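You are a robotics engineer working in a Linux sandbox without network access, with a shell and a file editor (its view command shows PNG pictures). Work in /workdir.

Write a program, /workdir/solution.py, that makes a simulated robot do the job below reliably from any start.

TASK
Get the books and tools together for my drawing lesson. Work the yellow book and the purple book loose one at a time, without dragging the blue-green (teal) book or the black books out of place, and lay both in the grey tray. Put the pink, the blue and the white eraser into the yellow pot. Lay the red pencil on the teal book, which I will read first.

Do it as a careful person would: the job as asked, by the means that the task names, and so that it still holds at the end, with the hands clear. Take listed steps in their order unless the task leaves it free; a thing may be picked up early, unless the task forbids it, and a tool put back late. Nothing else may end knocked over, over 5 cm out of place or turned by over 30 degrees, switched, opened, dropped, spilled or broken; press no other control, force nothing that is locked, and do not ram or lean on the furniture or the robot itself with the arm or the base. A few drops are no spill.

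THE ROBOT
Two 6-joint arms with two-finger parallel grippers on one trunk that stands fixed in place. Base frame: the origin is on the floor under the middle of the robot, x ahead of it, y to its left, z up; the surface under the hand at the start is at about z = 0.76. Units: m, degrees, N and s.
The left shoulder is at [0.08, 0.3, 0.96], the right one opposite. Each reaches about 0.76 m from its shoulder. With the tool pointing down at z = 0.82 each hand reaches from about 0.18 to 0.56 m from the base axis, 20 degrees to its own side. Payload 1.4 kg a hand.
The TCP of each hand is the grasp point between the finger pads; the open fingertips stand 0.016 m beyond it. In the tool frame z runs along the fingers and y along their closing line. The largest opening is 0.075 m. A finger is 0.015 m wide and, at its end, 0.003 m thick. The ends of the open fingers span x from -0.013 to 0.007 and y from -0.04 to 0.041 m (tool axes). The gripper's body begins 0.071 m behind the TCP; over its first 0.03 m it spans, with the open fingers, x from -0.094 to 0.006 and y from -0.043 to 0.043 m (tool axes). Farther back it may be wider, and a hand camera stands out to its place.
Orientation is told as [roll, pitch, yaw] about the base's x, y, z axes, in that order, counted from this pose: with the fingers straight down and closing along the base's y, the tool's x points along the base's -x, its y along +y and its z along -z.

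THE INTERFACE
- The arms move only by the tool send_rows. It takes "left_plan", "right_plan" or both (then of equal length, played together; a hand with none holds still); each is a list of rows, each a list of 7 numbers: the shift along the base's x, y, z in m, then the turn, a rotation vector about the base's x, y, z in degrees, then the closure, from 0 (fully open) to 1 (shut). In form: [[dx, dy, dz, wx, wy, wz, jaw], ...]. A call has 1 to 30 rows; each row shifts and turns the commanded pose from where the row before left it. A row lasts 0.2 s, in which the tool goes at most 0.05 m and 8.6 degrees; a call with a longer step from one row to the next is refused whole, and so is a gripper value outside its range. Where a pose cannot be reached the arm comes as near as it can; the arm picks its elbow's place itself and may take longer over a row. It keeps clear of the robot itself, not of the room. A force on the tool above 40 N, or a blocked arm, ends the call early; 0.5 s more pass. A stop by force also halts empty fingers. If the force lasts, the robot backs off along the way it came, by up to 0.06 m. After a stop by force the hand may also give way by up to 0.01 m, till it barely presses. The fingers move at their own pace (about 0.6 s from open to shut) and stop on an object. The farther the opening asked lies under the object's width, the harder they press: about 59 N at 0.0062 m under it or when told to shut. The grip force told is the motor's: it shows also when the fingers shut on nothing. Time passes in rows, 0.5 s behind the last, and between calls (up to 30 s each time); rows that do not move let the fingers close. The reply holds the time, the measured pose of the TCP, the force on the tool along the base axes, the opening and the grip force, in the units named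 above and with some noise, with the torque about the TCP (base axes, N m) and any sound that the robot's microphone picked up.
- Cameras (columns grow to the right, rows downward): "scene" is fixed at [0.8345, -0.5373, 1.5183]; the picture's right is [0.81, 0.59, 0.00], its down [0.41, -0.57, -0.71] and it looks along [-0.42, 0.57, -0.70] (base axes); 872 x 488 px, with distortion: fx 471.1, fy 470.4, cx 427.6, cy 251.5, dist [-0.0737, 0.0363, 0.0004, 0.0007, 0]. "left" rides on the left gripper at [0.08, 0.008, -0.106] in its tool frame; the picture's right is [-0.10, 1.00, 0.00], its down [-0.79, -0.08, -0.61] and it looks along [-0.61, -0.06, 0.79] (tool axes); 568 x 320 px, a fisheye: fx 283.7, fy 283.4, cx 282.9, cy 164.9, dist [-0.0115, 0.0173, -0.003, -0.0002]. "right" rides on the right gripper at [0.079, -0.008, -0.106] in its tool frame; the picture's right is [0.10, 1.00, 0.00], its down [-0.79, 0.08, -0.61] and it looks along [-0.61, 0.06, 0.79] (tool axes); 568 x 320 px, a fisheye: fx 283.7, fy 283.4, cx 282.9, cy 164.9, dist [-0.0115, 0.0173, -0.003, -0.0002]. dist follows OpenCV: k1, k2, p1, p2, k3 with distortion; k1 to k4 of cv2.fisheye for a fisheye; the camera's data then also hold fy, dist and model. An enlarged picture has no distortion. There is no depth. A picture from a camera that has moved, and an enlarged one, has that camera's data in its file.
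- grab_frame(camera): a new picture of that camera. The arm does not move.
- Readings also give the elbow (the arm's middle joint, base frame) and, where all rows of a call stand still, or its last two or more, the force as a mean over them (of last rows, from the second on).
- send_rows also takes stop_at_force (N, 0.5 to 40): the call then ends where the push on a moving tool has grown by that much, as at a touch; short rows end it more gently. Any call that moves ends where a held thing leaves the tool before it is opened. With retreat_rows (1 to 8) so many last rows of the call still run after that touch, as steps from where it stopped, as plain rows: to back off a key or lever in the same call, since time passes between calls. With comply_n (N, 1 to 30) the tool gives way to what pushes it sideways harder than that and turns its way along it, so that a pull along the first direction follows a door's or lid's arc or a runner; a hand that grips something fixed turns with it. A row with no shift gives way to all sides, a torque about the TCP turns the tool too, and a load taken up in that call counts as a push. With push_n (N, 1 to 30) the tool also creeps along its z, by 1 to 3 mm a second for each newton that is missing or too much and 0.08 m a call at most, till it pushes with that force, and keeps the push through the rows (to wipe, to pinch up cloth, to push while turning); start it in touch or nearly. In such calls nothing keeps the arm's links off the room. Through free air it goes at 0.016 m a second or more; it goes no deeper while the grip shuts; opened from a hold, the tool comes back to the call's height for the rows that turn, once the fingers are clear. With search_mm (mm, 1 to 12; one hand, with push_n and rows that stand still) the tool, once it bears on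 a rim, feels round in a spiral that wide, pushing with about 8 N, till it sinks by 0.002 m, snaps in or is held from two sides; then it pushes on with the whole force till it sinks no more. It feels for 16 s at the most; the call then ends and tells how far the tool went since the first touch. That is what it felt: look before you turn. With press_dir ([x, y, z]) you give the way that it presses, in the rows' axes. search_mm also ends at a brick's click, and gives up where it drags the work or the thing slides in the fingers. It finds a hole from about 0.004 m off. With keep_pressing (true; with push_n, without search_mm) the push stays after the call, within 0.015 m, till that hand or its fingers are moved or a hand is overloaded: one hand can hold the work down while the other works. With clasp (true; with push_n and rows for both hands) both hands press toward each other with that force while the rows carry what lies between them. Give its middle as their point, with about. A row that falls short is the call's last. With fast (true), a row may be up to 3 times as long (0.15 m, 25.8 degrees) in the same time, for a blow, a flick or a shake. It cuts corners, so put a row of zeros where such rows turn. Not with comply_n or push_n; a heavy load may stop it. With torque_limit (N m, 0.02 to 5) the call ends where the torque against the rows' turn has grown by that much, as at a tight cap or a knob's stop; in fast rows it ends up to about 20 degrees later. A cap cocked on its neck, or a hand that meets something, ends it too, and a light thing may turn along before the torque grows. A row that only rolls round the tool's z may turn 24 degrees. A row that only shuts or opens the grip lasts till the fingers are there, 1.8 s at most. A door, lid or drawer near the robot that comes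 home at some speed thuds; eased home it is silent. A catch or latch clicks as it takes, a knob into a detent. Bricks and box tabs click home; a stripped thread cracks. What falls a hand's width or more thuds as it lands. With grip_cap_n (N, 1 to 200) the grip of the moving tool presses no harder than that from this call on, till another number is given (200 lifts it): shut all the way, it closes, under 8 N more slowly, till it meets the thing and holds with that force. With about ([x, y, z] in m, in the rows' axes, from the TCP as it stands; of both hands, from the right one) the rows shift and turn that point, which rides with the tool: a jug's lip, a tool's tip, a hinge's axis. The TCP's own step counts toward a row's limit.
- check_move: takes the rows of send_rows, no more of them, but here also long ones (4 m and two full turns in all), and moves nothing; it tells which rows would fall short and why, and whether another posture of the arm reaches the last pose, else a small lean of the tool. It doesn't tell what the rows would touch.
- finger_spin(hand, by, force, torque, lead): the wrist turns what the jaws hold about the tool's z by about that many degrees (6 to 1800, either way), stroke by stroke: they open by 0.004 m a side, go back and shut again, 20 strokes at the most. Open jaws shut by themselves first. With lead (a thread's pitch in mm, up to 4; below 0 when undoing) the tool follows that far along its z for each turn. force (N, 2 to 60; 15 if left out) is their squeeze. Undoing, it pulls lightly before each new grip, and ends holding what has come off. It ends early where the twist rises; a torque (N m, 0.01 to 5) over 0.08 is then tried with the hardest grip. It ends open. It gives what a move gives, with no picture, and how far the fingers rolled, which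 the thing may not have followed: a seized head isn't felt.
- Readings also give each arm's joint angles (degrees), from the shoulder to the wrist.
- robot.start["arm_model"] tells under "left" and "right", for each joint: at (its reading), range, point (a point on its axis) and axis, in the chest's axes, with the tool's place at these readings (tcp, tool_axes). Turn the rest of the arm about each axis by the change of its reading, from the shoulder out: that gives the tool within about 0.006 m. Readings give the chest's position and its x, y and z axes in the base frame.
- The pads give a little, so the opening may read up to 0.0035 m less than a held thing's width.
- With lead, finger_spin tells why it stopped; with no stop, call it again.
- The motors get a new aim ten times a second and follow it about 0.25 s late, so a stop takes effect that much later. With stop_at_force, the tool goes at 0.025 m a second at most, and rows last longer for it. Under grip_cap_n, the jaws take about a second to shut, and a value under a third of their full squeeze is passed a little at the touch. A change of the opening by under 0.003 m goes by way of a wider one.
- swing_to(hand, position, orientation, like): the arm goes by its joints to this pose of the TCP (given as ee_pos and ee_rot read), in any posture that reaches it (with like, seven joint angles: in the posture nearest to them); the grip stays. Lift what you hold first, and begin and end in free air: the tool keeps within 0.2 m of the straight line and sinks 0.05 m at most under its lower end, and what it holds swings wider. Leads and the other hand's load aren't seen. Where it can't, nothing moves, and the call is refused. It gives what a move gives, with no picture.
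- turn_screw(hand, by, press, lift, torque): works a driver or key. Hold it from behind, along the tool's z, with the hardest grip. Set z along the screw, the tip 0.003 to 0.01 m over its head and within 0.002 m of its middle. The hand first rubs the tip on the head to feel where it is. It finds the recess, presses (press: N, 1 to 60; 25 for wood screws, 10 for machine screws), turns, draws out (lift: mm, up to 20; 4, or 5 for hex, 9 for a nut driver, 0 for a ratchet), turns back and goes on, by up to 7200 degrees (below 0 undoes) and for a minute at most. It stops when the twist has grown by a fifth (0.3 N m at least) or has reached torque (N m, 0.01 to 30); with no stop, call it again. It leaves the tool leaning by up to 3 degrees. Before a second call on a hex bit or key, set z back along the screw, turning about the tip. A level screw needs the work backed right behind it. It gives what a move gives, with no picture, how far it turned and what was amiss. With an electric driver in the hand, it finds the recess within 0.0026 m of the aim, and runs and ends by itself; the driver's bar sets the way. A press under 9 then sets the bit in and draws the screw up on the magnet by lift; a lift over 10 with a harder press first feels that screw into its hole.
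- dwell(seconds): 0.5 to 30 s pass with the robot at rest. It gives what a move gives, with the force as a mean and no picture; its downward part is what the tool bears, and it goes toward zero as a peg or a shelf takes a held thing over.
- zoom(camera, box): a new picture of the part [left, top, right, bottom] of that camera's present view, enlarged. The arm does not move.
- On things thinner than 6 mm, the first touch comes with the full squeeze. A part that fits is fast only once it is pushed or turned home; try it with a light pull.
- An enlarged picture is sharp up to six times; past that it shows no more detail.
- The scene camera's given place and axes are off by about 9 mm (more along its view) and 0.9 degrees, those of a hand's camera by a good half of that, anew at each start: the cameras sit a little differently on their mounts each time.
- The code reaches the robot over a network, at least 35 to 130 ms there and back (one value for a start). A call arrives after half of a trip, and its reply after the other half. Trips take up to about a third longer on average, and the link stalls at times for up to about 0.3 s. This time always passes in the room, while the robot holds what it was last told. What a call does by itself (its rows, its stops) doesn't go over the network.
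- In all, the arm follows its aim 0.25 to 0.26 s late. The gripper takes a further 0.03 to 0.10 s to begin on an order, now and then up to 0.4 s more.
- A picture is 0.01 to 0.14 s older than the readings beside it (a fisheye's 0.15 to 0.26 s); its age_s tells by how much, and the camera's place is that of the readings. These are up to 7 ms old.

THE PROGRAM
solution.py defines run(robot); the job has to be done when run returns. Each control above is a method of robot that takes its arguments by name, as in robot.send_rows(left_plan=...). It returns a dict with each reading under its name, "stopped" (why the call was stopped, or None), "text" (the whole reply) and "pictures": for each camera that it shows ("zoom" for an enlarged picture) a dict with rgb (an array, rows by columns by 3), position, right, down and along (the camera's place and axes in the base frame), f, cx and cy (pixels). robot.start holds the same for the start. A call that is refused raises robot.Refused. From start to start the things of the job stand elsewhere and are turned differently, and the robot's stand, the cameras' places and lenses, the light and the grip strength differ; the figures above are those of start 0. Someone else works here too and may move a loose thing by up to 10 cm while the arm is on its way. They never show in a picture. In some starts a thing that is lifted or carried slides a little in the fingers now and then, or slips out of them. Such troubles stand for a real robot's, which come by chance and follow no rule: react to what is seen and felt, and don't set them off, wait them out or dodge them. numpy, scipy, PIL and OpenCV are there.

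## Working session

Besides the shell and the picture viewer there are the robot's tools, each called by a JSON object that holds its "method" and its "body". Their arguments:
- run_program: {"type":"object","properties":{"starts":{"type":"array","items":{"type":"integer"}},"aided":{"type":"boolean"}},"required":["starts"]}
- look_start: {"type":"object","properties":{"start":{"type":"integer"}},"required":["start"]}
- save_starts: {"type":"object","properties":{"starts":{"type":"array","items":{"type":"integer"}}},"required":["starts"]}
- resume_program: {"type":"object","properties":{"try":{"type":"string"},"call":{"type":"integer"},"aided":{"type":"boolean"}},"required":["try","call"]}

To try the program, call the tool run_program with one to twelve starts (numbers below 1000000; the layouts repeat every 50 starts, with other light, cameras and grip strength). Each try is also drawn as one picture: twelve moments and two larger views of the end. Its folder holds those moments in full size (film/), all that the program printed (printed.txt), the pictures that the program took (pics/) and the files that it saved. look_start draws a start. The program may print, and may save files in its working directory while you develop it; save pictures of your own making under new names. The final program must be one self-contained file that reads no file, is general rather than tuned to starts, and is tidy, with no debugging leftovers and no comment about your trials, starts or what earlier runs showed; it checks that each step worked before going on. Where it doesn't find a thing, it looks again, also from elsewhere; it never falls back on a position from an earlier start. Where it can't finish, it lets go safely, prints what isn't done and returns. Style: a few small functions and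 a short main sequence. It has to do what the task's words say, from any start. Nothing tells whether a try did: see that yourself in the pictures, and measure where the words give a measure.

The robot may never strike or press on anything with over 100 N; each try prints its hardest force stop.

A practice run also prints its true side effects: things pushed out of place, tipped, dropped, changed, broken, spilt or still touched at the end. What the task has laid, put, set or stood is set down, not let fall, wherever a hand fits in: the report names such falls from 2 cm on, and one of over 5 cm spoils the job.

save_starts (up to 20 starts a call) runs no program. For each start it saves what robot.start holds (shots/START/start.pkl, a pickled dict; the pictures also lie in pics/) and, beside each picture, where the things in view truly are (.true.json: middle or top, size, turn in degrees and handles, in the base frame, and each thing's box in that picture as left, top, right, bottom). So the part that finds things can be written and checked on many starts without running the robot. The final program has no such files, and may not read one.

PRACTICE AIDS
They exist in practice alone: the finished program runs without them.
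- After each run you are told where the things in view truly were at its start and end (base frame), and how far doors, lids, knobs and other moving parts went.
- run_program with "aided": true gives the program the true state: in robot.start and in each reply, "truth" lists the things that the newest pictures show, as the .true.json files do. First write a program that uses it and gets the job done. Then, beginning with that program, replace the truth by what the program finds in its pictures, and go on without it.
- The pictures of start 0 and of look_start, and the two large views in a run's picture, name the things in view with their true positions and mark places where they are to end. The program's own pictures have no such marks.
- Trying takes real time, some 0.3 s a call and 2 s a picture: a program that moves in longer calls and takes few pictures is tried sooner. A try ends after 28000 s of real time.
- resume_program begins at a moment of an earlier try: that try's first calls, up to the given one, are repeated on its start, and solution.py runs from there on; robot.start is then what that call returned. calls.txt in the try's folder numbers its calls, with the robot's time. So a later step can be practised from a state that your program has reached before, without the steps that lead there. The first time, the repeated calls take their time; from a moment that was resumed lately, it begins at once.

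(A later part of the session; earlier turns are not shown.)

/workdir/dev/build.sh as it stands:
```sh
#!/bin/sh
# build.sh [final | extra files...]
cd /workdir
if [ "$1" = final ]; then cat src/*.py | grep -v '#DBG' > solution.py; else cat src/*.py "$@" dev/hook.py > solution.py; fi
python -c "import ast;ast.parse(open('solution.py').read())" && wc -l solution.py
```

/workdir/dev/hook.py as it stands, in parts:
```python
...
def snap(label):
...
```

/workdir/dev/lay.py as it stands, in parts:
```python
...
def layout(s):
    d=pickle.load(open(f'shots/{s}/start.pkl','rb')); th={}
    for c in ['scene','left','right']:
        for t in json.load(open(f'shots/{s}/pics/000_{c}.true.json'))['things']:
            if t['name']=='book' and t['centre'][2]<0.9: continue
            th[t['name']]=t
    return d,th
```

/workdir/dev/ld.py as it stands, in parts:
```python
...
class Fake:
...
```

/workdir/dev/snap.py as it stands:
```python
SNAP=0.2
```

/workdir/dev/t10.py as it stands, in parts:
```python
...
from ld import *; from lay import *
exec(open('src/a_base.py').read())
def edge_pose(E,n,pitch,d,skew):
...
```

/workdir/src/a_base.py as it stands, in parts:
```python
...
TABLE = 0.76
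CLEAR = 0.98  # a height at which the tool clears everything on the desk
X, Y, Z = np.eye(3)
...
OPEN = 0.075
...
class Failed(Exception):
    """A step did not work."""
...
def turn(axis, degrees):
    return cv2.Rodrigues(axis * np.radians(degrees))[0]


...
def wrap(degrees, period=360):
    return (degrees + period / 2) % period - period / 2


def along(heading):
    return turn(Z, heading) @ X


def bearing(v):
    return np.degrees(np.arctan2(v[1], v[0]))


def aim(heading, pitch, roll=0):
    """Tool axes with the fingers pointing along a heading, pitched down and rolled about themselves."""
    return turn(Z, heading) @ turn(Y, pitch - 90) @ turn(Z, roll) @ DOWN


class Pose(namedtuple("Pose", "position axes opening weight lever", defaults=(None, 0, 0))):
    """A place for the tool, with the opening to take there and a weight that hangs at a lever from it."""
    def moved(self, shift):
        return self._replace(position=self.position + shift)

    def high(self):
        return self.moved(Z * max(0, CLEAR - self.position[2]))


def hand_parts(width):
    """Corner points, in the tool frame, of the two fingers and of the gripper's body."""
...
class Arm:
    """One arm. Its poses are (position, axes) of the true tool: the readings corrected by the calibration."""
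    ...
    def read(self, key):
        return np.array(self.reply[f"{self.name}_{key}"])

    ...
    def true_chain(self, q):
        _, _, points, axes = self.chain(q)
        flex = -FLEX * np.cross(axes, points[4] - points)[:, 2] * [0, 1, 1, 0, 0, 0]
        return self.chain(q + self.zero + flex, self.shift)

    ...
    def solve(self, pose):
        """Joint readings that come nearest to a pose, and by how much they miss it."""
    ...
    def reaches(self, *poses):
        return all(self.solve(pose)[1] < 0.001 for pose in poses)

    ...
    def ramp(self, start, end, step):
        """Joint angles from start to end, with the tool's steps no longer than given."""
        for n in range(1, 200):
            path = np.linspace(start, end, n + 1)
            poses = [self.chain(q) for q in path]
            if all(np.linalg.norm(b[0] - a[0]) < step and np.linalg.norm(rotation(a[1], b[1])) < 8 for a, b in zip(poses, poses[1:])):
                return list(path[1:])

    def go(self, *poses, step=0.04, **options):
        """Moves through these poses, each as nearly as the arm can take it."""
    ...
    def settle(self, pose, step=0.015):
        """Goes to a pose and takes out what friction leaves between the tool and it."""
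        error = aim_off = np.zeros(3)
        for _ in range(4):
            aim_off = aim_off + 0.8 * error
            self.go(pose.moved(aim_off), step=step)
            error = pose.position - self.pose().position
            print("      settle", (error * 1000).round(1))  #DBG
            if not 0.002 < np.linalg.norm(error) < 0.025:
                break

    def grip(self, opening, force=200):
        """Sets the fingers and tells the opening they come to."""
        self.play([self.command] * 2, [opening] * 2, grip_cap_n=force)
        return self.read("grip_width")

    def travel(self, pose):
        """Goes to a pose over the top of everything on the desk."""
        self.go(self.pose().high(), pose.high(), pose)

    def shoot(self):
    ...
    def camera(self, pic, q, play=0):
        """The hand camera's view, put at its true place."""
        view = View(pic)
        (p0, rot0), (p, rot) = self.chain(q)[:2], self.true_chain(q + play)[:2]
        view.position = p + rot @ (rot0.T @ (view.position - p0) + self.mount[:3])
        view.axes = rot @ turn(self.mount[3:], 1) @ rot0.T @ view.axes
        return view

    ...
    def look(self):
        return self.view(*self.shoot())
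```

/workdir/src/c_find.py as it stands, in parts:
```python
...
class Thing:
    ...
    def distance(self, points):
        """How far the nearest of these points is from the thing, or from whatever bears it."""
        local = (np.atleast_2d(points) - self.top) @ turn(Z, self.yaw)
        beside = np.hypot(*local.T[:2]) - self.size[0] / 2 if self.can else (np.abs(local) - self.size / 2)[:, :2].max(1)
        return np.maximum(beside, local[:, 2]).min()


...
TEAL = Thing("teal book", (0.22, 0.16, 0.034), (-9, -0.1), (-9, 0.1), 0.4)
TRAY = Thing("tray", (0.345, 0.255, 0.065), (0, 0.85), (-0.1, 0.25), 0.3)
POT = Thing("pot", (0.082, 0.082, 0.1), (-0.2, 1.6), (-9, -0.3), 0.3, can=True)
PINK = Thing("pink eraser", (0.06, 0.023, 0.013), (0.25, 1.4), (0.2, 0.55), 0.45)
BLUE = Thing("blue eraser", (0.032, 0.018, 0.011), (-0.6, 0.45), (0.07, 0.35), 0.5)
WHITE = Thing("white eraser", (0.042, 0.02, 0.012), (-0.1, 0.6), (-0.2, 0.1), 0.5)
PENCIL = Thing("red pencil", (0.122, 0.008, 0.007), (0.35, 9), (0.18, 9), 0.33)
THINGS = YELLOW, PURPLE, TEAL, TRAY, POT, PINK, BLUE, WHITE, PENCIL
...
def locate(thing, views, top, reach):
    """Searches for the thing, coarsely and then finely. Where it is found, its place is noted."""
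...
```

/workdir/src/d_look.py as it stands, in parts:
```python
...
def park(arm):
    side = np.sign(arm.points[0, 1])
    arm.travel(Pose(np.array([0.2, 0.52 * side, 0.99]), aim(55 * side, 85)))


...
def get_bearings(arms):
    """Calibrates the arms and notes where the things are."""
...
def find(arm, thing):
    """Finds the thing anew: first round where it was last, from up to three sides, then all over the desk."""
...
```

```bash
cd /workdir && cat dev/ld.py dev/lay.py dev/moves.py dev/lag.py dev/t9.py; cat runs/014_start8/printed.txt | grep -v settle | tail -50
```

```text
import pickle,glob,json,numpy as np,cv2,sys
np.set_printoptions(precision=3,suppress=True,linewidth=200)
class Fake:
    def __init__(s,start): s.start=start
def load(d):
    L=pickle.load(open(d+'/log.pkl','rb')); shots={'left':[],'right':[]}; truth={}
    for i,(k,a,r) in enumerate(L):
        if k=='grab_frame' and a['camera']!='scene':
            n=a['camera']; p=L[i-1][2]
            shots[n].append((r['pictures'][n],np.delete(p[n+'_joint angles'],2),np.array(p[n+'_grip_width'])))
    return L,shots
def gam(i,g=0.6): return (255*(i[...,::-1]/255.)**g).astype('uint8')
def mont(ims,cols,out,sc=1):
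    ims=[cv2.resize(i,None,fx=sc,fy=sc,interpolation=cv2.INTER_AREA if sc<1 else cv2.INTER_CUBIC) for i in ims]
    h=max(i.shape[0] for i in ims);w=max(i.shape[1] for i in ims)
    ims=[np.pad(i if i.ndim==3 else np.dstack([i]*3),((0,h-i.shape[0]),(0,w-i.shape[1]),(0,0))) for i in ims]
    while len(ims)%cols: ims.append(ims[0]*0)
    cv2.imwrite(out,np.vstack([np.hstack(ims[i:i+cols]) for i in range(0,len(ims),cols)]))
def truths(L,first=True):
    T={}
    for k,a,r in (L[::-1] if first else L):
        for t in r.get('truth',[]):
            n=t['name']
            if n=='book': n+=str(int(round((t['centre'][2]-.777)/.034)))
            T[n]=t
    return T
def corners(t):
    s=t['size']; s=s[1:] if t['name']=='book' else s[:2]
    a=np.radians(t['yaw']);R=np.array([[np.cos(a),-np.sin(a)],[np.sin(a),np.cos(a)]])
    return np.array(t['centre'][:2])+(np.array([[1,1],[1,-1],[-1,-1],[-1,1]])*s/2)@R.T
import json,pickle,numpy as np
def layout(s):
    d=pickle.load(open(f'shots/{s}/start.pkl','rb')); th={}
    for c in ['scene','left','right']:
        for t in json.load(open(f'shots/{s}/pics/000_{c}.true.json'))['things']:
            if t['name']=='book' and t['centre'][2]<0.9: continue
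            th[t['name']]=t
    return d,th
import sys,pickle,numpy as np
L=[l for l in pickle.load(open(sys.argv[1]+'/log.pkl','rb')) if l[0]!='note']; last={}
lo,hi=(int(sys.argv[2]),int(sys.argv[3])) if len(sys.argv)>3 else (0,9999)
for i,(k,a,r) in enumerate(L):
    o=''
    for t in r.get('truth',[]):
        S=last.setdefault(t['name'],[])
        if not any(np.abs(np.subtract(t['centre'],c)).max()<.0015 for c in S):
            if S and (t['name']!='book' or len(S)>=5): o+=' %s %s %s'%(t['name'],t['centre'],t.get('foot_top_z'))
            S.append(t['centre'])
    if lo<=i<=hi and (o or len(sys.argv)>4): print(i,k,r.get('t'),'L',r.get('left_ee_pos'),'R',r.get('right_ee_pos'),r.get('right_ee_rot'),r.get('right_grip_width'),o)
import sys,pickle,numpy as np
from scipy.spatial.transform import Rotation as Ro
np.set_printoptions(precision=3,suppress=True,linewidth=200)
for d in sys.argv[1:]:
    L=[l for l in pickle.load(open(d+'/log.pkl','rb')) if l[0]!='note'];h='right'
    g=lambda r:(np.array(r[h+'_ee_pos']),Ro.from_euler('xyz',r[h+'_ee_rot'],degrees=True))
    p,R=g(L[0][2]);m0,M0=p,R
    for i,(k,a,r) in enumerate(L):
        if k=='send_rows' and h+'_plan' in a:
            p0,R0=p,R
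            for row in a[h+'_plan']: p=p+row[:3];R=Ro.from_rotvec(row[3:6],degrees=True)*R
            m,M=g(r);n=np.linalg.norm
            if n(p-m)>.04: print(d[-7:],i,'rows',len(a[h+'_plan']),'err %.3f %.1f'%(n(p-m),np.degrees((R*M.inv()).magnitude())),'before %.3f'%n(p0-m0),'cmd moved %.3f %.1f'%(n(p-p0),np.degrees((R*R0.inv()).magnitude())),'meas moved %.3f %.1f'%(n(m-m0),np.degrees((M*M0.inv()).magnitude())),r[h+'_contact_force'],'BLOCKED' if r['stopped'] else '')
            m0,M0=m,M
            if r['stopped']: p,R=m,M
exec(open('dev/t5.py').read().split("if __name")[0]); exec(open('src/c_find.py').read().replace("    k, *best","    global SC; SC=scores\n    k, *best"))
FL=float(sys.argv[1]);TB=float(sys.argv[2])
NM={YELLOW:'book4',TRAY:'drawing tray',POT:'pencil pot',PINK:'big eraser',BLUE:'small eraser',WHITE:'eraser',PENCIL:'two B pencil'}
import collections;D=collections.defaultdict(list)
for d in sorted(glob.glob('runs/012_*')):
    V,T,L=getviews(d);V=V['left']+V['right']
    for th,n in NM.items():
        t=T[n];z=t['foot_top_z'][1]
        c,r={YELLOW:((.57,.22),.15),TRAY:((.63,-.1),.18)}.get(th,((.4,-.12),(.2,.4)))
        cell=np.clip(th.size[1]/30,.002,.004);step=np.degrees(2*cell/th.size[0])
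        s,p,y=match(th,V,np.r_[c,z],r,[0] if th.round else np.arange(0,180,step),cell)
        M=SC.max(0);i,j=np.unravel_index(M.argmax(),M.shape);k=int(min(max(th.size[0]*.7,.03),.06 if th is not PENCIL else .1)/cell);M[max(i-k,0):i+k,max(j-k,0):j+k]=0
        D[n,'all'].append((s,M.max()))
        P=np.c_[corners(t),[z]*4]
        for v in V:
            px=v.pixels(P).astype('float32')[None]
            if cv2.remap(v.clear,px,None,0).sum()>=4-2*(th in(TRAY,YELLOW)) and np.linalg.norm(v.position[:2]-t['centre'][:2])<(.25 if th not in(TRAY,YELLOW) else .35):
                s,p,y=locate(th,[v],np.r_[t['centre'][:2],z],.11);D[n,'one'].append((s,np.linalg.norm(p[:2]-t['centre'][:2])*1000,0 if th.round else abs(wrap(y-t['yaw']*(th is not YELLOW)-90*(th in(YELLOW,TRAY)),180))))
for n in NM.values():
    a=np.array(D[n,'all']);b=np.array(D[n,'one']);print(n.ljust(13),'true min/med',np.percentile(a[:,0],[0,50]),'false med/max',np.percentile(a[:,1],[50,100]),'| single',len(b),np.percentile(b[:,0],[0,10,50]),'err',np.percentile(b[:,1],[50,90,100]).round(0),np.percentile(b[:,2],[50,90,100]).round(0))
left [-0.5 -0.4 -0.4 -0.9  0.1  0. ] [-1.9  2.  -0.1] [-4.  -4.5 -0.8]
right [-0.7 -0.3  0.7  3.9 -2.1  1.5] [-3.2  1.8 -0. ] [22.9 -2.2 -0.1]
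   [61] seen yellow book 0.60 [0.62  0.222 0.93 ] 90.0 err [0. 0. 0.]
   [61] seen tray 0.48 [ 0.704 -0.07   0.825] 2.7 err [-10.   0.   0.]
   [61] seen pot 0.60 [ 0.425 -0.155  0.86 ] -7.6 err [ 4. -1.  0.]
   [61] seen pink eraser 0.78 [ 0.456 -0.021  0.773] 150.2 err [-3.  1.  0.]
   [61] seen blue eraser 0.72 [ 0.389 -0.291  0.771] 52.5 err [-4. -0.  0.]
   [61] seen white eraser 0.81 [ 0.448 -0.369  0.772] 100.0 err [-2.  1.  0.]
   [61] seen red pencil 0.52 [0.366 0.025 0.767] 51.3 err [-4. -0.  0.]
   [67] seen yellow book 0.71 [0.62  0.224 0.93 ] 90.0 err [0. 2. 0.]
   [75] at edge rows 1 w 0.0628 f [-2.9, -5.1, 0.1]
   [77] gripped rows 2 w 0.0357 f [-2.9, -3.8, 1.4]
  ! 79 send_rows ['stopped in row 8 (right hand): the arm was blocked; the commanded pose is now the measured one']
cpu 20
Traceback (most recent call last):
  File "solution.py", line 646, in run
    try: _run(PROXY)
         ~~~~^^^^^^^
  File "solution.py", line 593, in run
    book_to_tray(left, right, YELLOW, PURPLE, TABLE + 0.004)
    ~~~~~~~~~~~~^^^^^^^^^^^^^^^^^^^^^^^^^^^^^^^^^^^^^^^^^^^^
  File "solution.py", line 584, in book_to_tray
    edge = work_loose(left, right, book, below)
  File "solution.py", line 540, in work_loose
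    slide_book(right, spine, spine._replace(middle=spine.middle - 0.03 * along(spine.heading)), PINCH)
    ~~~~~~~~~~^^^^^^^^^^^^^^^^^^^^^^^^^^^^^^^^^^^^^^^^^^^^^^^^^^^^^^^^^^^^^^^^^^^^^^^^^^^^^^^^^^^^^^^^
  File "solution.py", line 527, in slide_book
    arm.go(edge.hold(depth, 8, 4, share=0.45), step=0.01)
    ~~~~~~^^^^^^^^^^^^^^^^^^^^^^^^^^^^^^^^^^^^^^^^^^^^^^^
  File "solution.py", line 206, in go
    self.play(path[i:i + 30], openings[i:i + 30], **options)
    ~~~~~~~~~^^^^^^^^^^^^^^^^^^^^^^^^^^^^^^^^^^^^^^^^^^^^^^^
  File "solution.py", line 188, in play
    raise Failed(f"the {self.name} arm was stopped: {self.reply['stopped'] or 'out of reach'}")
<run_path>.Failed: the right arm was stopped: stopped in row 8 (right hand): the arm was blocked; the commanded pose is now the measured one
```

View /workdir/start0/pics/000_scene.png

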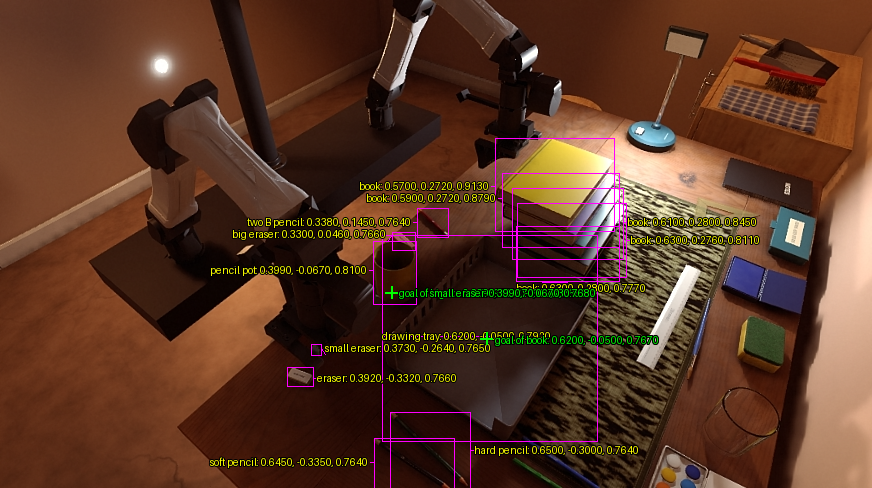

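```bash
cd /workdir && python dev/lag.py runs/013_start5 runs/014_start22 runs/014_start8 | cut -c1-170; python dev/moves.py runs/014_start22 100 135 v | cut -c1-220
```

```text
_start5 79 rows 8 err 0.059 8.6 before 0.007 cmd moved 0.074 9.6 meas moved 0.008 0.3 [3.1, 4.9, -8.1] 
_start5 81 rows 4 err 0.056 8.7 before 0.059 cmd moved 0.030 0.5 meas moved 0.023 0.7 [6.2, 7.3, -7.4] 
_start5 82 rows 1 err 0.055 8.7 before 0.056 cmd moved 0.007 0.1 meas moved 0.007 0.1 [6.8, 8.1, -9.2] 
_start5 103 rows 8 err 0.059 8.7 before 0.022 cmd moved 0.094 9.3 meas moved 0.014 2.7 [3.6, 5.2, -7.7] 
_start5 105 rows 17 err 0.049 8.0 before 0.059 cmd moved 0.352 22.2 meas moved 0.345 24.6 [-5.4, 0.2, -2.4] 
_start5 143 rows 8 err 0.059 8.7 before 0.007 cmd moved 0.075 9.7 meas moved 0.009 0.2 [3.0, 3.7, -8.8] 
_start5 145 rows 4 err 0.055 8.9 before 0.059 cmd moved 0.030 0.5 meas moved 0.024 0.5 [7.1, 6.6, -7.6] 
_start5 146 rows 1 err 0.056 8.9 before 0.055 cmd moved 0.007 0.1 meas moved 0.005 0.4 [2.2, -0.9, -4.0] 
_start5 147 rows 1 err 0.056 8.9 before 0.056 cmd moved 0.003 0.1 meas moved 0.002 0.3 [4.0, 3.1, -6.2] 
_start5 148 rows 1 err 0.056 8.9 before 0.056 cmd moved 0.002 0.0 meas moved 0.002 0.2 [4.0, 1.6, -4.7] 
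_start5 173 rows 8 err 0.061 8.6 before 0.019 cmd moved 0.092 9.3 meas moved 0.013 2.6 [5.2, 6.4, -7.8] 
_start5 175 rows 16 err 0.049 7.9 before 0.061 cmd moved 0.329 22.4 meas moved 0.325 24.6 [-3.4, -0.5, -3.6] 
start22 81 rows 8 err 0.063 8.6 before 0.007 cmd moved 0.075 9.6 meas moved 0.005 0.4 [2.2, 3.5, -8.4] 
start22 83 rows 4 err 0.056 8.9 before 0.063 cmd moved 0.030 0.4 meas moved 0.025 0.8 [4.0, 5.2, -7.4] 
start22 84 rows 1 err 0.056 8.9 before 0.056 cmd moved 0.006 0.1 meas moved 0.005 0.3 [6.1, 5.2, -8.0] 
start22 85 rows 1 err 0.057 9.0 before 0.056 cmd moved 0.002 0.0 meas moved 0.001 0.1 [3.2, 1.3, -4.8] 
start22 110 rows 9 err 0.052 7.8 before 0.018 cmd moved 0.084 9.4 meas moved 0.014 1.1 [0.0, -0.3, -4.9] 
start22 112 rows 6 err 0.042 9.9 before 0.052 cmd moved 0.031 30.6 meas moved 0.027 27.6 [-3.5, -7.5, -0.2] 
start22 138 rows 18 err 0.043 7.8 before 0.039 cmd moved 0.182 65.6 meas moved 0.171 63.8 [-2.7, 0.0, 0.9] 
start22 177 rows 8 err 0.063 8.9 before 0.005 cmd moved 0.074 9.6 meas moved 0.007 0.3 [4.1, 5.5, -8.9] 
start22 179 rows 4 err 0.060 8.9 before 0.063 cmd moved 0.030 0.4 meas moved 0.025 0.6 [5.3, 5.9, -6.7] 
start22 180 rows 1 err 0.061 9.0 before 0.060 cmd moved 0.006 0.1 meas moved 0.003 0.4 [5.5, 4.5, -7.7] 
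start22 181 rows 1 err 0.063 9.0 before 0.061 cmd moved 0.004 0.0 meas moved 0.003 0.2 [4.9, 3.7, -8.0] 
start22 204 rows 8 err 0.055 7.9 before 0.012 cmd moved 0.078 9.4 meas moved 0.012 0.5 [2.8, 2.7, -8.6] 
start22 206 rows 6 err 0.045 10.2 before 0.055 cmd moved 0.031 30.6 meas moved 0.024 28.1 [-3.3, -6.4, -1.8] 
start22 207 rows 1 err 0.042 10.2 before 0.045 cmd moved 0.006 0.1 meas moved 0.001 0.0 [-0.7, 0.5, -1.9] 
start22 208 rows 1 err 0.040 9.8 before 0.042 cmd moved 0.006 0.1 meas moved 0.001 0.4 [-1.8, 0.2, -1.0] 
start22 231 rows 8 err 0.040 5.5 before 0.013 cmd moved 0.086 5.2 meas moved 0.033 2.1 [6.2, 2.8, -8.0] 
start22 233 rows 16 err 0.053 9.3 before 0.040 cmd moved 0.151 64.3 meas moved 0.144 63.5 [-1.9, -0.4, -4.6] 
start22 235 rows 7 err 0.042 6.9 before 0.053 cmd moved 0.024 19.1 meas moved 0.012 16.8 [-13.5, -3.8, -3.1] 
start22 237 rows 4 err 0.041 7.3 before 0.042 cmd moved 0.017 6.4 meas moved 0.014 6.9 [-8.3, -2.0, -3.6] 
start22 239 rows 4 err 0.044 7.4 before 0.041 cmd moved 0.021 4.3 meas moved 0.023 4.5 [-10.2, -2.8, -3.2] 
_start8 79 rows 8 err 0.061 8.9 before 0.005 cmd moved 0.075 9.8 meas moved 0.009 0.5 [-0.3, -0.1, -0.2] BLOCKED
100 send_rows 141.8 L [0.2024, 0.5317, 0.9914] R [0.442, 0.2028, 0.9063] [81.5, 6.7, -60.1] 0.0619 
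101 send_rows 142.6 L [0.2024, 0.5316, 0.9914] R [0.442, 0.2032, 0.9072] [81.6, 6.7, -60.1] 0.0619 
102 send_rows 143.3 L [0.2023, 0.5316, 0.9914] R [0.4429, 0.2039, 0.9081] [81.5, 6.7, -60.2] 0.0619 
103 send_rows 145.1 L [0.2023, 0.5316, 0.9914] R [0.4853, 0.2034, 0.9137] [82.7, 7.0, -60.3] 0.0619  book [0.544, 0.22, 0.913] [0.896, 0.93]
104 send_rows 145.8 L [0.2023, 0.5316, 0.9914] R [0.4875, 0.2038, 0.9135] [83.1, 7.0, -60.3] 0.0619 
105 send_rows 146.6 L [0.2023, 0.5316, 0.9914] R [0.4884, 0.2049, 0.9127] [83.8, 7.2, -60.3] 0.0619  book [0.546, 0.221, 0.913] [0.896, 0.93]
106 send_rows 147.3 L [0.2023, 0.5312, 0.9915] R [0.4878, 0.2044, 0.9016] [83.1, 6.8, -60.2] 0.0619 
107 zoom None L None R None None None 
108 send_rows 148.7 L [0.2023, 0.5312, 0.9914] R [0.4887, 0.2047, 0.9087] [84.4, 7.3, -60.2] 0.036 
109 zoom None L None R None None None 
110 send_rows 151.1 L [0.2022, 0.5311, 0.9914] R [0.4883, 0.205, 0.9229] [83.4, 7.1, -59.9] 0.0343  book [0.548, 0.221, 0.919] [0.896, 0.942]
111 zoom None L None R None None None 
112 send_rows 152.9 L [0.2022, 0.5311, 0.9914] R [0.4898, 0.1783, 0.9248] [82.0, 5.8, -87.6] 0.0343  book [0.548, 0.164, 0.92] [0.896, 0.945]
113 send_rows 153.7 L [0.2022, 0.531, 0.9914] R [0.4919, 0.1764, 0.9245] [82.4, 6.2, -87.9] 0.0343 
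114 send_rows 154.4 L [0.2022, 0.531, 0.9914] R [0.4923, 0.1763, 0.9244] [82.9, 6.8, -88.0] 0.0343 
115 send_rows 155.2 L [0.2021, 0.531, 0.9914] R [0.4924, 0.1762, 0.9242] [83.3, 7.4, -88.1] 0.0343 
116 zoom None L None R None None None 
117 send_rows 156.8 L [0.2021, 0.531, 0.9913] R [0.4904, 0.1795, 0.9203] [83.1, 5.4, -87.9] 0.0343 
118 send_rows 157.9 L [0.2021, 0.531, 0.9913] R [0.4906, 0.1759, 0.9161] [82.6, 6.2, -88.6] 0.0622  book [0.547, 0.165, 0.913] [0.896, 0.93]
119 send_rows 159.5 L [0.2021, 0.5309, 0.9913] R [0.4287, 0.2096, 0.9136] [81.6, 5.5, -89.4] 0.0622 
120 zoom None L None R None None None 
121 send_rows 162.9 L [0.4139, 0.2365, 1.1112] R [0.4284, 0.2099, 0.9139] [81.7, 5.5, -89.4] 0.0622 
122 dwell 163.9 L [0.414, 0.2368, 1.1112] R [0.4285, 0.21, 0.914] [81.7, 5.5, -89.4] 0.0622 
123 grab_frame None L None R None None None 
124 send_rows 166.2 L [0.4276, 0.246, 1.1189] R [0.4285, 0.21, 0.9141] [81.7, 5.6, -89.3] 0.0622 
125 dwell 167.2 L [0.4275, 0.246, 1.119] R [0.4285, 0.21, 0.9142] [81.7, 5.6, -89.4] 0.0622 
126 grab_frame None L None R None None None 
127 send_rows 171.6 L [0.2023, 0.5332, 0.9927] R [0.4285, 0.2102, 0.9145] [81.7, 5.6, -89.3] 0.0622 
128 send_rows 175.0 L [0.2023, 0.5331, 0.9926] R [0.4814, -0.001, 0.9257] [77.8, 4.7, -19.1] 0.0622  book [0.594, 0.148, 0.913] [0.896, 0.93]
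129 send_rows 175.9 L [0.2022, 0.5331, 0.9926] R [0.4889, 0.0216, 0.9201] [78.0, 4.6, -18.4] 0.0622 
130 send_rows 176.7 L [0.2023, 0.5331, 0.9926] R [0.4906, 0.0217, 0.917] [77.9, 4.7, -18.5] 0.0622 
131 send_rows 178.6 L [0.2022, 0.533, 0.9926] R [0.5112, 0.064, 0.9113] [78.2, 4.5, -18.5] 0.0622 
132 send_rows 179.5 L [0.2022, 0.533, 0.9926] R [0.5103, 0.0685, 0.9066] [77.7, 4.7, -18.8] 0.0622 
133 zoom None L None R None None None 
134 send_rows 181.2 L [0.2022, 0.533, 0.9925] R [0.5153, 0.0717, 0.9248] [80.8, 3.3, -18.1] 0.035  book [0.596, 0.152, 0.922] [0.896, 0.948]
135 zoom None L None R None None None 
```

```bash
cd /workdir && python - <<'E'
import re
s=open('src/a_base.py').read()
s=s.replace('CLEAR = 0.98  # a height at which the tool clears everything on the desk','CLEAR = 0.965  # a height that clears everything on the desk')
s=s.replace('''    def high(self):
        return self.moved(Z * max(0, CLEAR - self.position[2]))
''','''    def hand(self, width):
        """Points all over the hand and the wrist."""
        parts = [*hand_parts(width), np.array(list(product((-0.1, 0.1), (-0.04, 0.04), (-0.095, -0.2))))]
        points = np.vstack([np.linspace(part[:, None], part, 7).reshape(-1, 3) for part in parts])
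        return self.position + points @ self.axes.T

    def high(self):
        return self.moved(Z * max(0, CLEAR - self.hand(OPEN)[:, 2].min()))
''')
s=s.replace('''            print("      settle", (error * 1000).round(1))  #DBG
''','')
s=s.replace('''        self.go(self.pose().high(), pose.high(), pose)
''','''        ends = [self.solve(end.high())[0] for end in (self.pose(), pose)]
        way = [Pose(*self.true_chain(q)[:2]).high() for q in [ends[0], *self.ramp(*ends, 0.037)]]
        self.go(*way, pose.high(), pose)
''')
open('src/a_base.py','w').write(s)
E
cat > src/f_small.py <<'E'


# ---------------------------------------------------------------- erasers and pencil

PADS = np.array([-0.002, 0, 0.01])  # where the fingers hold a small thing
SPARE = 0.02  # how much wider than a small thing the fingers open


class Grasp(namedtuple("Grasp", "spot yaw lean tilt")):
    """The hand on a thing that lies at a spot, leaning along the thing's length and tilted across it."""

    def pose(self, width):
        axes = turn(along(self.yaw), self.tilt) @ aim(self.yaw, 90 - self.lean)
        pose = Pose(self.spot - axes @ PADS, axes)
        return pose.moved(Z * (self.spot[2] + 0.002 - pose.hand(width)[:, 2].min()))

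    def above(self, width):
        pose = self.pose(width)
        return pose.moved(0.03 * (Z - pose.axes[:, 2]))

    def room(self, thing):
        points = self.pose(thing.size[1]).hand(thing.size[1] + SPARE)
        return min(other.distance(points) for other in THINGS if other is not thing and other.top is not None and other.top[2] > self.spot[2])


def best_grasp(arm, thing, spots, yaws, leans=(-20, -10, 0, 10, 20, 30, 40)):
    """The most upright of these grasps that has room and is within reach, or None."""
    grasps = [Grasp(*choice) for choice in product(spots, yaws, leans, (0, 8, -8, 16, -16, 24, -24, 32, -32))]
    grasps.sort(key=lambda g: abs(g.tilt) + 0.3 * abs(g.lean + 10) + 2000 * max(0, 0.015 - g.room(thing)))
    width = thing.size[1]
    return next((g for g in grasps if g.room(thing) > 0 and arm.reaches(g.pose(width), g.above(width))), None)
E
cat > dev/t12.py <<'E'
import glob,time
exec(''.join(l for f in sorted(glob.glob('src/*.py')) for l in open(f) if '#DBG' not in l))
exec(open('dev/ld.py').read()); exec(open('dev/lay.py').read())
NM={TRAY:'drawing tray',POT:'pencil pot',PINK:'big eraser',BLUE:'small eraser',WHITE:'eraser',PENCIL:'two B pencil'}
for s in range(40):
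    d,th=layout(s); L,R=Arm(Fake(d),'left'),Arm(Fake(d),'right')
    for t in THINGS:t.top=None
    for t,n in NM.items():
        if n in th: t.top=np.r_[th[n]['centre'][:2],TABLE+t.size[2]]; t.yaw=th[n]['yaw']+90*(t is TRAY)
    TEAL.top=np.r_[th['book']['centre'][:2],.862]+[.04,.008,0];TEAL.yaw=90
    o='%2d'%s;t0=time.time()
    for t in PINK,BLUE,WHITE,PENCIL:
        if t.top is None: o+=' | ?'; continue
        o+=' |'
        for a in ((R,L) if t in(PINK,) else (L,R) if t is PENCIL else (R,)):
            g=best_grasp(a,t,[t.top-Z*t.size[2]],(t.yaw,t.yaw+180))
            o+=' %s %s'%(a.name[0],'   --     ' if g is None else '%3d %3d %2d'%(g.lean,g.tilt,min(99,g.room(t)*1000)))
            if t is PENCIL and a is L and g:
                h=best_grasp(L,t,[TEAL.top-.02*X],range(0,360,30),[g.lean]); o+=' put %s'%('--' if h is None else '%3d %3d'%(h.yaw,h.tilt))
        t.top=None
    print(o,round(time.time()-t0,1))
E
python dev/t12.py
```

```text
Traceback (most recent call last):
  File "/workdir/dev/t12.py", line 19, in <module>
    h=best_grasp(L,t,[TEAL.top-.02*X],range(0,360,30),[g.lean]); o+=' put %s'%('--' if h is None else '%3d %3d'%(h.yaw,h.tilt))
  File "<string>", line 610, in best_grasp
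  File "<string>", line 610, in <lambda>
  File "<string>", line 604, in room
ValueError: min() iterable argument is empty
```

```bash
cd /workdir && python - <<'E'
s=open('src/f_small.py').read()
s=s.replace('''        return min(other.distance(points) for other in THINGS if other is not thing and other.top is not None and other.top[2] > self.spot[2])''','''        others = [other for other in THINGS if other is not thing and other.top is not None and other.top[2] > self.spot[2]]
        return min((other.distance(points) for other in others), default=1)''')
open('src/f_small.py','w').write(s)
E
python dev/t12.py
```

```text
 0 | r -10   0 27 l  30   0 26 | r -10   0 30 | r -10   0 32 | l -10   0 33 put 120  -8 r -10   0 63 0.6
 1 | r -10   0 31 l  20   0 29 | r -10 -16 17 | r -10   0 16 | l   0   0 17 put  90 -24 r -10  -8 62 0.9
 2 | r -10   0 18 l  10   0 19 | r -10   0 44 | r   0   8 16 | l -10   0 62 put  90 -24 r -10   0 62 0.8
 3 | r -10   0 28 l -10   0 28 | r  30   0 19 | r  30   0 21 | l -10   0 69 put 240   8 r  10   0 70 0.7
 4 | r   0 -16 34 l  30   0 19 | r -10   0 25 | r   0   0 24 | l -10   0 42 put  90 -24 r   0   0 20 0.9
 5 | r  10   0 27 l -10   0 39 | r  30   0 21 | r -10   0 22 | l -10   0 55 put 240   8 r -10   0 66 0.7
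 6 | r -10   0 21 l  30   0 18 | r -10   0 64 | r -10   0 21 | l -10   0 25 put 240   8 r -10   0 62 0.6
 7 | r -10   0 33 l -10   0 23 | r  10   0 15 | r -10   0 53 | l -10   0 20 put 240   0 r -10   0 37 0.5
 8 | r -10   0 41 l  10   0 23 | r -20   0 26 | r -10   0 53 | l -10   0 57 put 240  16 r   0   0 70 0.7
 9 | r   0 -16 12 l  40   0 16 | r -10   0 53 | r -10   0 27 | l -10   0 69 put 120  -8 r -10   0 43 0.6
10 | r  10   0 17 l  10   0 17 | r -10 -16 12 | r   0   0 13 | l -10   0 57 put 120  -8 r  10   0 33 0.6
11 | r -10   0 43 l -10   0 43 | r -10   0 33 | r    --      | l -10   0 29 put 120 -16 r  30   0 39 0.9
12 | r -10  -8 19 l  20   8 20 | r -10   0 15 | r -10   0 22 | l   0   0 13 put 240   8 r   0  16 24 0.7
13 | r -10   0 39 l -10   0 31 | r -10   0 44 | r  10  24 12 | l -10   0 47 put 120  -8 r   0   0 41 0.6
14 | r -10   0 21 l  30   0 21 | r -10   0 19 | r -10   0 51 | l -10   0 39 put 240   8 r   0   0 40 0.6
15 | r -10   0 27 l  20   0 24 | r -10   0 27 | r -10   0 27 | l -10   0 48 put  90  -8 r   0   0 51 0.5
16 | r  10   0 27 l  10   0 15 | r -10   0 34 | r -10   0 51 | l -10   0 41 put  90  -8 r -10   0 36 0.6
17 | r  30   0 24 l  30   0 24 | r -10   0 44 | r  30   0 21 | l -10   0 45 put 120  -8 r  10   0 23 0.7
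18 | r   0  -8 13 l   0  -8 13 | r -10   0 29 | r  30   0 15 | l -10   0 58 put 240   0 r   0   0 62 0.5
19 | r  30   0 21 l -10   0 17 | r -10   0 29 | r -10   0 55 | l  30   0 14 put   0   0 r -10   0 22 0.5
20 | r -10   0 22 l -10   0 22 | r -10   0 57 | r  40   0 27 | l -10   0 19 put  90  -8 r   0   0 29 0.6
21 | r   0   0 17 l   0   0 17 | r -10   0 33 | r -10   0 51 | l   0   0 15 put 240   8 r -10   0 31 0.6
22 | r -10   0 25 l  10   0 21 | r -10   0 10 | r -10   0 93 | l   0   0 17 put 240   8 r   0   0 17 0.6
23 | r   0  -8 14 l  30   0 14 | r -10   0 60 | r  30   0 24 | l -10   0 56 put 240  16 r -10   0 56 0.8
24 | r  10 -16 14 l -10   8 10 | r -10   0 35 | r -10   0 23 | l   0   0 21 put  60 -16 r -10   0 33 0.6
25 | r  10   0 40 l -10   0 33 | r -10   0 15 | r   0   0 20 | l  10   0 16 put  30 -16 r -10   0 27 0.6
26 | r -10   0 22 l  30   0 21 | r -10   0 22 | r -10   0 31 | l  10   0 18 put  30 -16 r   0   8 19 0.7
27 | r   0   0 11 l  10   0 27 | r -10  16 11 | r  30   0 20 | l -10   0 79 put 240   8 r   0   0 99 0.6
28 | r -10 -24 18 l -10  16 11 | r  10   0 18 | r -20  24  0 | l   0   0 27 put  60  -8 r -10   0 43 0.6
29 | r  10   0 15 l  10   0 15 | r -10   0 60 | r -10   0 57 | l -10   0 32 put  90  -8 r   0   0 14 0.6
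30 | r -10 -32 14 l   0  24 13 | r -10   0 48 | r -20  -8 33 | l -10   0 39 put 240   8 r -10   0 67 0.6
31 | r -10   0 27 l   0   0 14 | r -10   0 43 | r -10   0 59 | l -10   0 29 put 120  -8 r  10   0 63 0.6
32 | r  10  -8 15 l  10  -8 15 | r -10   0 34 | r   0  -8  4 | l -10   0 24 put 240   0 r -10   0 62 0.5
33 | r   0 -24  3 l   0  24  3 | r -10   0 22 | r   0   0 19 | l -10   0 26 put 120   0 r  20   0 23 0.5
34 | r -20   8 14 l -10 -16 16 | r -10   0 41 | r -10   0 62 | l -10   0 81 put 120   0 r   0   0 68 0.5
35 | r  10   0 30 l   0   0 17 | r -10   0 20 | r -10   0 62 | l   0   0 19 put 240   8 r -10   0 31 0.6
36 | r   0  -8 20 l -10   8 17 | r  30   0 18 | r -10   0 74 | l -10   0 77 put 120  -8 r   0   0 68 0.6
37 | r -10 -16  3 l -20 -32 11 | r  20   0 21 | r  10   0 15 | l -10   0 83 put 120  -8 r  20   0 73 0.6
38 | r -10 -24 31 l  40   0 23 | r -10   0  2 | r -10   0 52 | l   0   0 17 put 240   8 r -10   0 50 0.7
39 | r   0   0 16 l -10   0 29 | r -10   0 88 | r -10   0 16 | l -10   0 50 put  90  -8 r -10   0 50 0.5
```

```bash
cd /workdir && cat src/f_small.py && sed -n 50,80p src/a_base.py && grep -n "def travel" -A7 src/a_base.py && python - <<'E'
exec(open('dev/lay.py').read())
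for s in (11,28,30,32,33,37,38,13):
    d,th=layout(s);print(s,[(n[:9],np.round(t['centre'][:2],3).tolist(),round(t['yaw'])) for n,t in th.items() if n in('drawing tray','pencil pot','big eraser','small eraser','eraser')])
E
```

```text
# ---------------------------------------------------------------- erasers and pencil

PADS = np.array([-0.002, 0, 0.01])  # where the fingers hold a small thing
SPARE = 0.02  # how much wider than a small thing the fingers open


class Grasp(namedtuple("Grasp", "spot yaw lean tilt")):
    """The hand on a thing that lies at a spot, leaning along the thing's length and tilted across it."""

    def pose(self, width):
        axes = turn(along(self.yaw), self.tilt) @ aim(self.yaw, 90 - self.lean)
        pose = Pose(self.spot - axes @ PADS, axes)
        return pose.moved(Z * (self.spot[2] + 0.002 - pose.hand(width)[:, 2].min()))

    def above(self, width):
        pose = self.pose(width)
        return pose.moved(0.03 * (Z - pose.axes[:, 2]))

    def room(self, thing):
        points = self.pose(thing.size[1]).hand(thing.size[1] + SPARE)
        others = [other for other in THINGS if other is not thing and other.top is not None and other.top[2] > self.spot[2]]
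        return min((other.distance(points) for other in others), default=1)


def best_grasp(arm, thing, spots, yaws, leans=(-20, -10, 0, 10, 20, 30, 40)):
    """The most upright of these grasps that has room and is within reach, or None."""
    grasps = [Grasp(*choice) for choice in product(spots, yaws, leans, (0, 8, -8, 16, -16, 24, -24, 32, -32))]
    grasps.sort(key=lambda g: abs(g.tilt) + 0.3 * abs(g.lean + 10) + 2000 * max(0, 0.015 - g.room(thing)))
    width = thing.size[1]
    return next((g for g in grasps if g.room(thing) > 0 and arm.reaches(g.pose(width), g.above(width))), None)
    return np.degrees(np.arctan2(v[1], v[0]))


def aim(heading, pitch, roll=0):
    """Tool axes with the fingers pointing along a heading, pitched down and rolled about themselves."""
    return turn(Z, heading) @ turn(Y, pitch - 90) @ turn(Z, roll) @ DOWN


class Pose(namedtuple("Pose", "position axes opening weight lever", defaults=(None, 0, 0))):
    """A place for the tool, with the opening to take there and a weight that hangs at a lever from it."""

    def moved(self, shift):
        return self._replace(position=self.position + shift)

    def hand(self, width):
        """Points all over the hand and the wrist."""
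        parts = [*hand_parts(width), np.array(list(product((-0.1, 0.1), (-0.04, 0.04), (-0.095, -0.2))))]
        points = np.vstack([np.linspace(part[:, None], part, 7).reshape(-1, 3) for part in parts])
        return self.position + points @ self.axes.T

    def high(self):
        return self.moved(Z * max(0, CLEAR - self.hand(OPEN)[:, 2].min()))


def hand_parts(width):
    """Corner points, in the tool frame, of the two fingers and of the gripper's body."""
    finger = np.array([[0.007, 0, TIP], [0.007, 0.003, TIP], [-0.007, 0, TIP], [-0.007, 0.003, TIP],
                       [0.008, 0.031, -0.055], [-0.03, 0.031, -0.055], [-0.065, 0.004, -0.055], [0.008, 0.004, -0.07]])
    finger = finger + Y * width / 2
    half = max(0.046, width / 2 + 0.031)
    return [finger, finger * [1, -1, 1], np.array(list(product((-0.094, 0.008), (-half, half), (-0.066, -0.09))))]
229:    def travel(self, pose):
230-        """Goes to a pose over the top of everything on the desk."""
231-        ends = [self.solve(end.high())[0] for end in (self.pose(), pose)]
232-        way = [Pose(*self.true_chain(q)[:2]).high() for q in [ends[0], *self.ramp(*ends, 0.037)]]
233-        self.go(*way, pose.high(), pose)
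234-
235-    def shoot(self):
236-        self.reply = self.robot.dwell(seconds=0.5)
11 [('drawing t', [0.67, -0.05], 0), ('big erase', [0.373, 0.037], -4), ('pencil po', [0.393, -0.147], -177), ('eraser', [0.491, -0.151], 18), ('small era', [0.433, -0.288], 157)]
28 [('drawing t', [0.545, -0.076], -179), ('big erase', [0.372, 0.062], -90), ('pencil po', [0.299, -0.181], 3), ('eraser', [0.39, -0.213], -86), ('small era', [0.424, -0.321], -155)]
30 [('drawing t', [0.62, -0.1], 0), ('big erase', [0.453, -0.018], 69), ('pencil po', [0.357, -0.156], -134), ('eraser', [0.313, -0.251], 55), ('small era', [0.386, -0.327], 57)]
32 [('drawing t', [0.57, -0.15], 0), ('big erase', [0.378, -0.03], 179), ('pencil po', [0.306, -0.11], 10), ('eraser', [0.403, -0.226], -48), ('small era', [0.287, -0.24], -23)]
33 [('drawing t', [0.57, -0.05], 0), ('big erase', [0.414, 0.008], -97), ('pencil po', [0.304, -0.131], -21), ('eraser', [0.342, -0.293], 14), ('small era', [0.265, -0.217], 94)]
37 [('drawing t', [0.62, -0.05], 0), ('big erase', [0.456, 0.001], 86), ('pencil po', [0.385, -0.105], -57), ('eraser', [0.465, -0.265], -133), ('small era', [0.348, -0.241], -146)]
38 [('drawing t', [0.62, -0.05], 0), ('big erase', [0.469, 0.182], -36), ('pencil po', [0.413, -0.089], 162), ('eraser', [0.335, -0.298], 91), ('small era', [0.372, -0.317], -73)]
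13 [('drawing t', [0.62, -0.05], 0), ('big erase', [0.317, 0.016], 115), ('pencil po', [0.422, -0.186], -95), ('eraser', [0.561, -0.258], 3), ('small era', [0.308, -0.294], -16)]
```

```bash
cd /workdir && python - <<'E'
s=open('src/a_base.py').read()
s=s.replace('''        """Points all over the hand and the wrist."""
        parts = [*hand_parts(width), np.array(list(product((-0.1, 0.1), (-0.04, 0.04), (-0.095, -0.2))))]
''','''        """Points all over the hand, the wrist and the camera."""
        parts = [*hand_parts(width), box((-0.1, 0.03), (-0.04, 0.04), (-0.095, -0.2)), box((0, 0.1), (-0.025, 0.025), (-0.1, -0.15))]
''')
s=s.replace('''np.array(list(product((-0.094, 0.008), (-half, half), (-0.066, -0.09))))]''','''box((-0.094, 0.008), (-half, half), (-0.066, -0.09))]''')
s=s.replace('''def hand_parts(width):''','''def box(*spans):
    return np.array(list(product(*spans)))


def hand_parts(width):''')
open('src/a_base.py','w').write(s)
E
cat > src/f_small.py <<'E'


# ---------------------------------------------------------------- erasers and pencil

PADS = np.array([-0.002, 0, 0.01])  # where the fingers hold a small thing
SPARE = 0.018  # how much wider than a small thing the fingers open
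GENTLE = 20  # N


class Grasp(namedtuple("Grasp", "spot yaw lean tilt width")):
    """The hand on a thing that lies at a spot. It leans about the line that it closes along, and tilts across that."""

    def pose(self):
        axes = turn(along(self.yaw), self.tilt) @ aim(self.yaw, 90 - self.lean)
        pose = Pose(self.spot - axes @ PADS, axes)
        return pose.moved(Z * (self.spot[2] + 0.002 - pose.hand(self.width)[:, 2].min()))

    def above(self, height=0.06):
        pose = self.pose()
        return pose.moved(height / 2 * (Z - pose.axes[:, 2]))

    def room(self, thing):
        return room(self.pose().hand(self.width + SPARE), thing, self.spot[2])


def room(points, thing, floor=TABLE):
    """How far these points are from the other things that rise above the floor."""
    others = [other for other in THINGS if other is not thing and other.top is not None and other.top[2] > floor]
    return min((other.distance(points) for other in others), default=1)


def best_grasp(choices, thing):
    """Of these costs, arms and grasps: the arm and grasp within reach that are cheap, upright and have room."""
    for _, arm, grasp in sorted(choices, key=lambda c: c[0] + abs(c[2].tilt) + 3000 * max(0, 0.012 - c[2].room(thing))):
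        if grasp.room(thing) > -0.005 and arm.reaches(grasp.pose(), grasp.above()):
            print("   grasp", arm.name, grasp.spot, np.round(grasp[1:], 3), "room %.3f" % grasp.room(thing))  #DBG
            return arm, grasp
    raise Failed(f"there is no room or reach for the {thing.name}")


def ways_to_take(arms, taker, thing):
    spot = thing.top - Z * thing.size[2]
    for arm, skew, flip, lean, tilt in product(arms, (0, 18, -18, 90), (0, 180), range(-20, 41, 10), (0, 8, -8, 16, -16)):
        width = thing.size[int(skew < 90)]
        if skew < 90 or (width < 0.065 and width * abs(tilt) < 0.4):
            cost = 0.3 * abs(lean + 10) + 14 * (skew != 0) + 12 * (skew == 90) + 25 * (arm is not taker)
            yield cost, arm, Grasp(spot, thing.yaw + skew + flip, lean, tilt, width)


def check_hold(arm, thing, grasp):
    if not -0.005 < arm.read("grip_width") - grasp.width < 0.008:
        raise Failed(f"the {thing.name} is not in the fingers")


def pick_up(arm, thing, grasp):
    """Takes the thing, after a last look from just above it."""
    arm.travel(grasp.above()._replace(opening=min(OPEN, grasp.width + SPARE)))
    top, yaw = thing.top, thing.yaw
    if not locate(thing, [arm.look()], top, 0.02) or np.linalg.norm(thing.top - top) > 0.012 or abs(wrap(thing.yaw - yaw, 180)) > 15:
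        raise Failed(f"the {thing.name} has moved")
    grasp = grasp._replace(spot=grasp.spot + thing.top - top, yaw=grasp.yaw + wrap(thing.yaw - yaw, 180))
    arm.settle(grasp.above(0.022))
    arm.settle(grasp.pose(), step=0.008)
    snap("down %s" % ((grasp.pose().position - arm.pose().position) * 1000).round())  #DBG
    arm.grip(0, GENTLE)
    arm.go(grasp.above(), step=0.015)
    snap("picked")  #DBG
    check_hold(arm, thing, grasp)


def set_down(arm, thing, grasp):
    arm.travel(grasp.above())
    arm.settle(grasp.pose(), step=0.01)
    check_hold(arm, thing, grasp)
    snap("set %s" % ((grasp.pose().position - arm.pose().position) * 1000).round())  #DBG
    arm.grip(min(OPEN, grasp.width + 0.012))
    arm.go(grasp.above(), step=0.012)
    snap("left it")  #DBG
    thing.top = grasp.spot + Z * thing.size[2]


def fetch(arms, taker, thing):
    """Gets the thing into the taker's hand, held by its width. If need be, it is first moved to a free spot."""
    for _ in range(3):
        find(taker, thing)
        arm, grasp = best_grasp(ways_to_take(arms, taker, thing), thing)
        if arm is not taker:
            park(taker)
        pick_up(arm, thing, grasp)
        if arm is taker and grasp.width == thing.size[1]:
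            return grasp
        spots = box((0.29, 0.33, 0.37), np.linspace(-0.08, 0.08, 5), [TABLE])
        ways = [(-2000 * room(spot, thing), arm, grasp._replace(spot=spot, yaw=yaw)) for spot in spots for yaw in range(0, 360, 30)]
        set_down(arm, thing, best_grasp(ways, thing)[1])
        if arm is not taker:
            park(arm)
    raise Failed(f"the {thing.name} cannot be taken")


def eraser_to_pot(arms, eraser):
    arm = arms[1]
    grasp = fetch(arms, arm, eraser)
    find(arm, POT)
    heading = bearing(POT.top - arm.points[0])
    rim = Pose(POT.top - aim(heading, 71) @ PADS, aim(heading, 71))
    aside = 0.016 * np.sin(np.radians(19 - grasp.lean)) * along(heading)
    arm.travel(rim.moved(0.04 * Z + aside))
    arm.settle(rim.moved(0.03 * Z + aside))
    snap("over pot")  #DBG
    arm.settle(rim.moved(0.008 * Z + aside), step=0.008)
    arm.settle(rim.moved(-0.005 * Z), step=0.006)
    snap("entered")  #DBG
    arm.settle(rim.moved(-0.034 * Z), step=0.006)
    snap("deep %s" % ((rim.position - arm.pose().position) * 1000).round())  #DBG
    check_hold(arm, eraser, grasp)
    arm.grip(arm.read("grip_width") + 0.006)
    snap("released")  #DBG
    if arm.grip(0, GENTLE) > 0.005:
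        raise Failed(f"the {eraser.name} did not go down into the pot")
    arm.go(rim.moved(0.04 * Z), step=0.01)
    snap("out")  #DBG
    eraser.top = None


def pencil_to_book(arms):
    arm = arms[0]
    find(arm, TEAL)
    grasp = fetch(arms, arm, PENCIL)
    spot = TEAL.top - 0.015 * X
    ways = [(0, arm, grasp._replace(spot=spot, yaw=TEAL.yaw + skew + flip, tilt=tilt))
            for skew, flip, tilt in product((0, 30, -30, 60, -60), (0, 180), range(-40, 41, 8))]
    set_down(arm, PENCIL, best_grasp(ways, PENCIL)[1])
    find(arm, PENCIL)
E
cat > dev/main_small.py <<'E'


def run(robot):
    left, right = arms = Arm(robot, "left"), Arm(robot, "right")
    get_bearings(arms)
    for e in PINK, BLUE, WHITE:
        for _ in range(3):
            try:
                eraser_to_pot(arms, e); break
            except Failed as f:
                print("FAILED", f); snap("failed"); park(left)
    park(right)
E
dev/build.sh dev/snap.py dev/main_small.py
```

```text
806 solution.py
```

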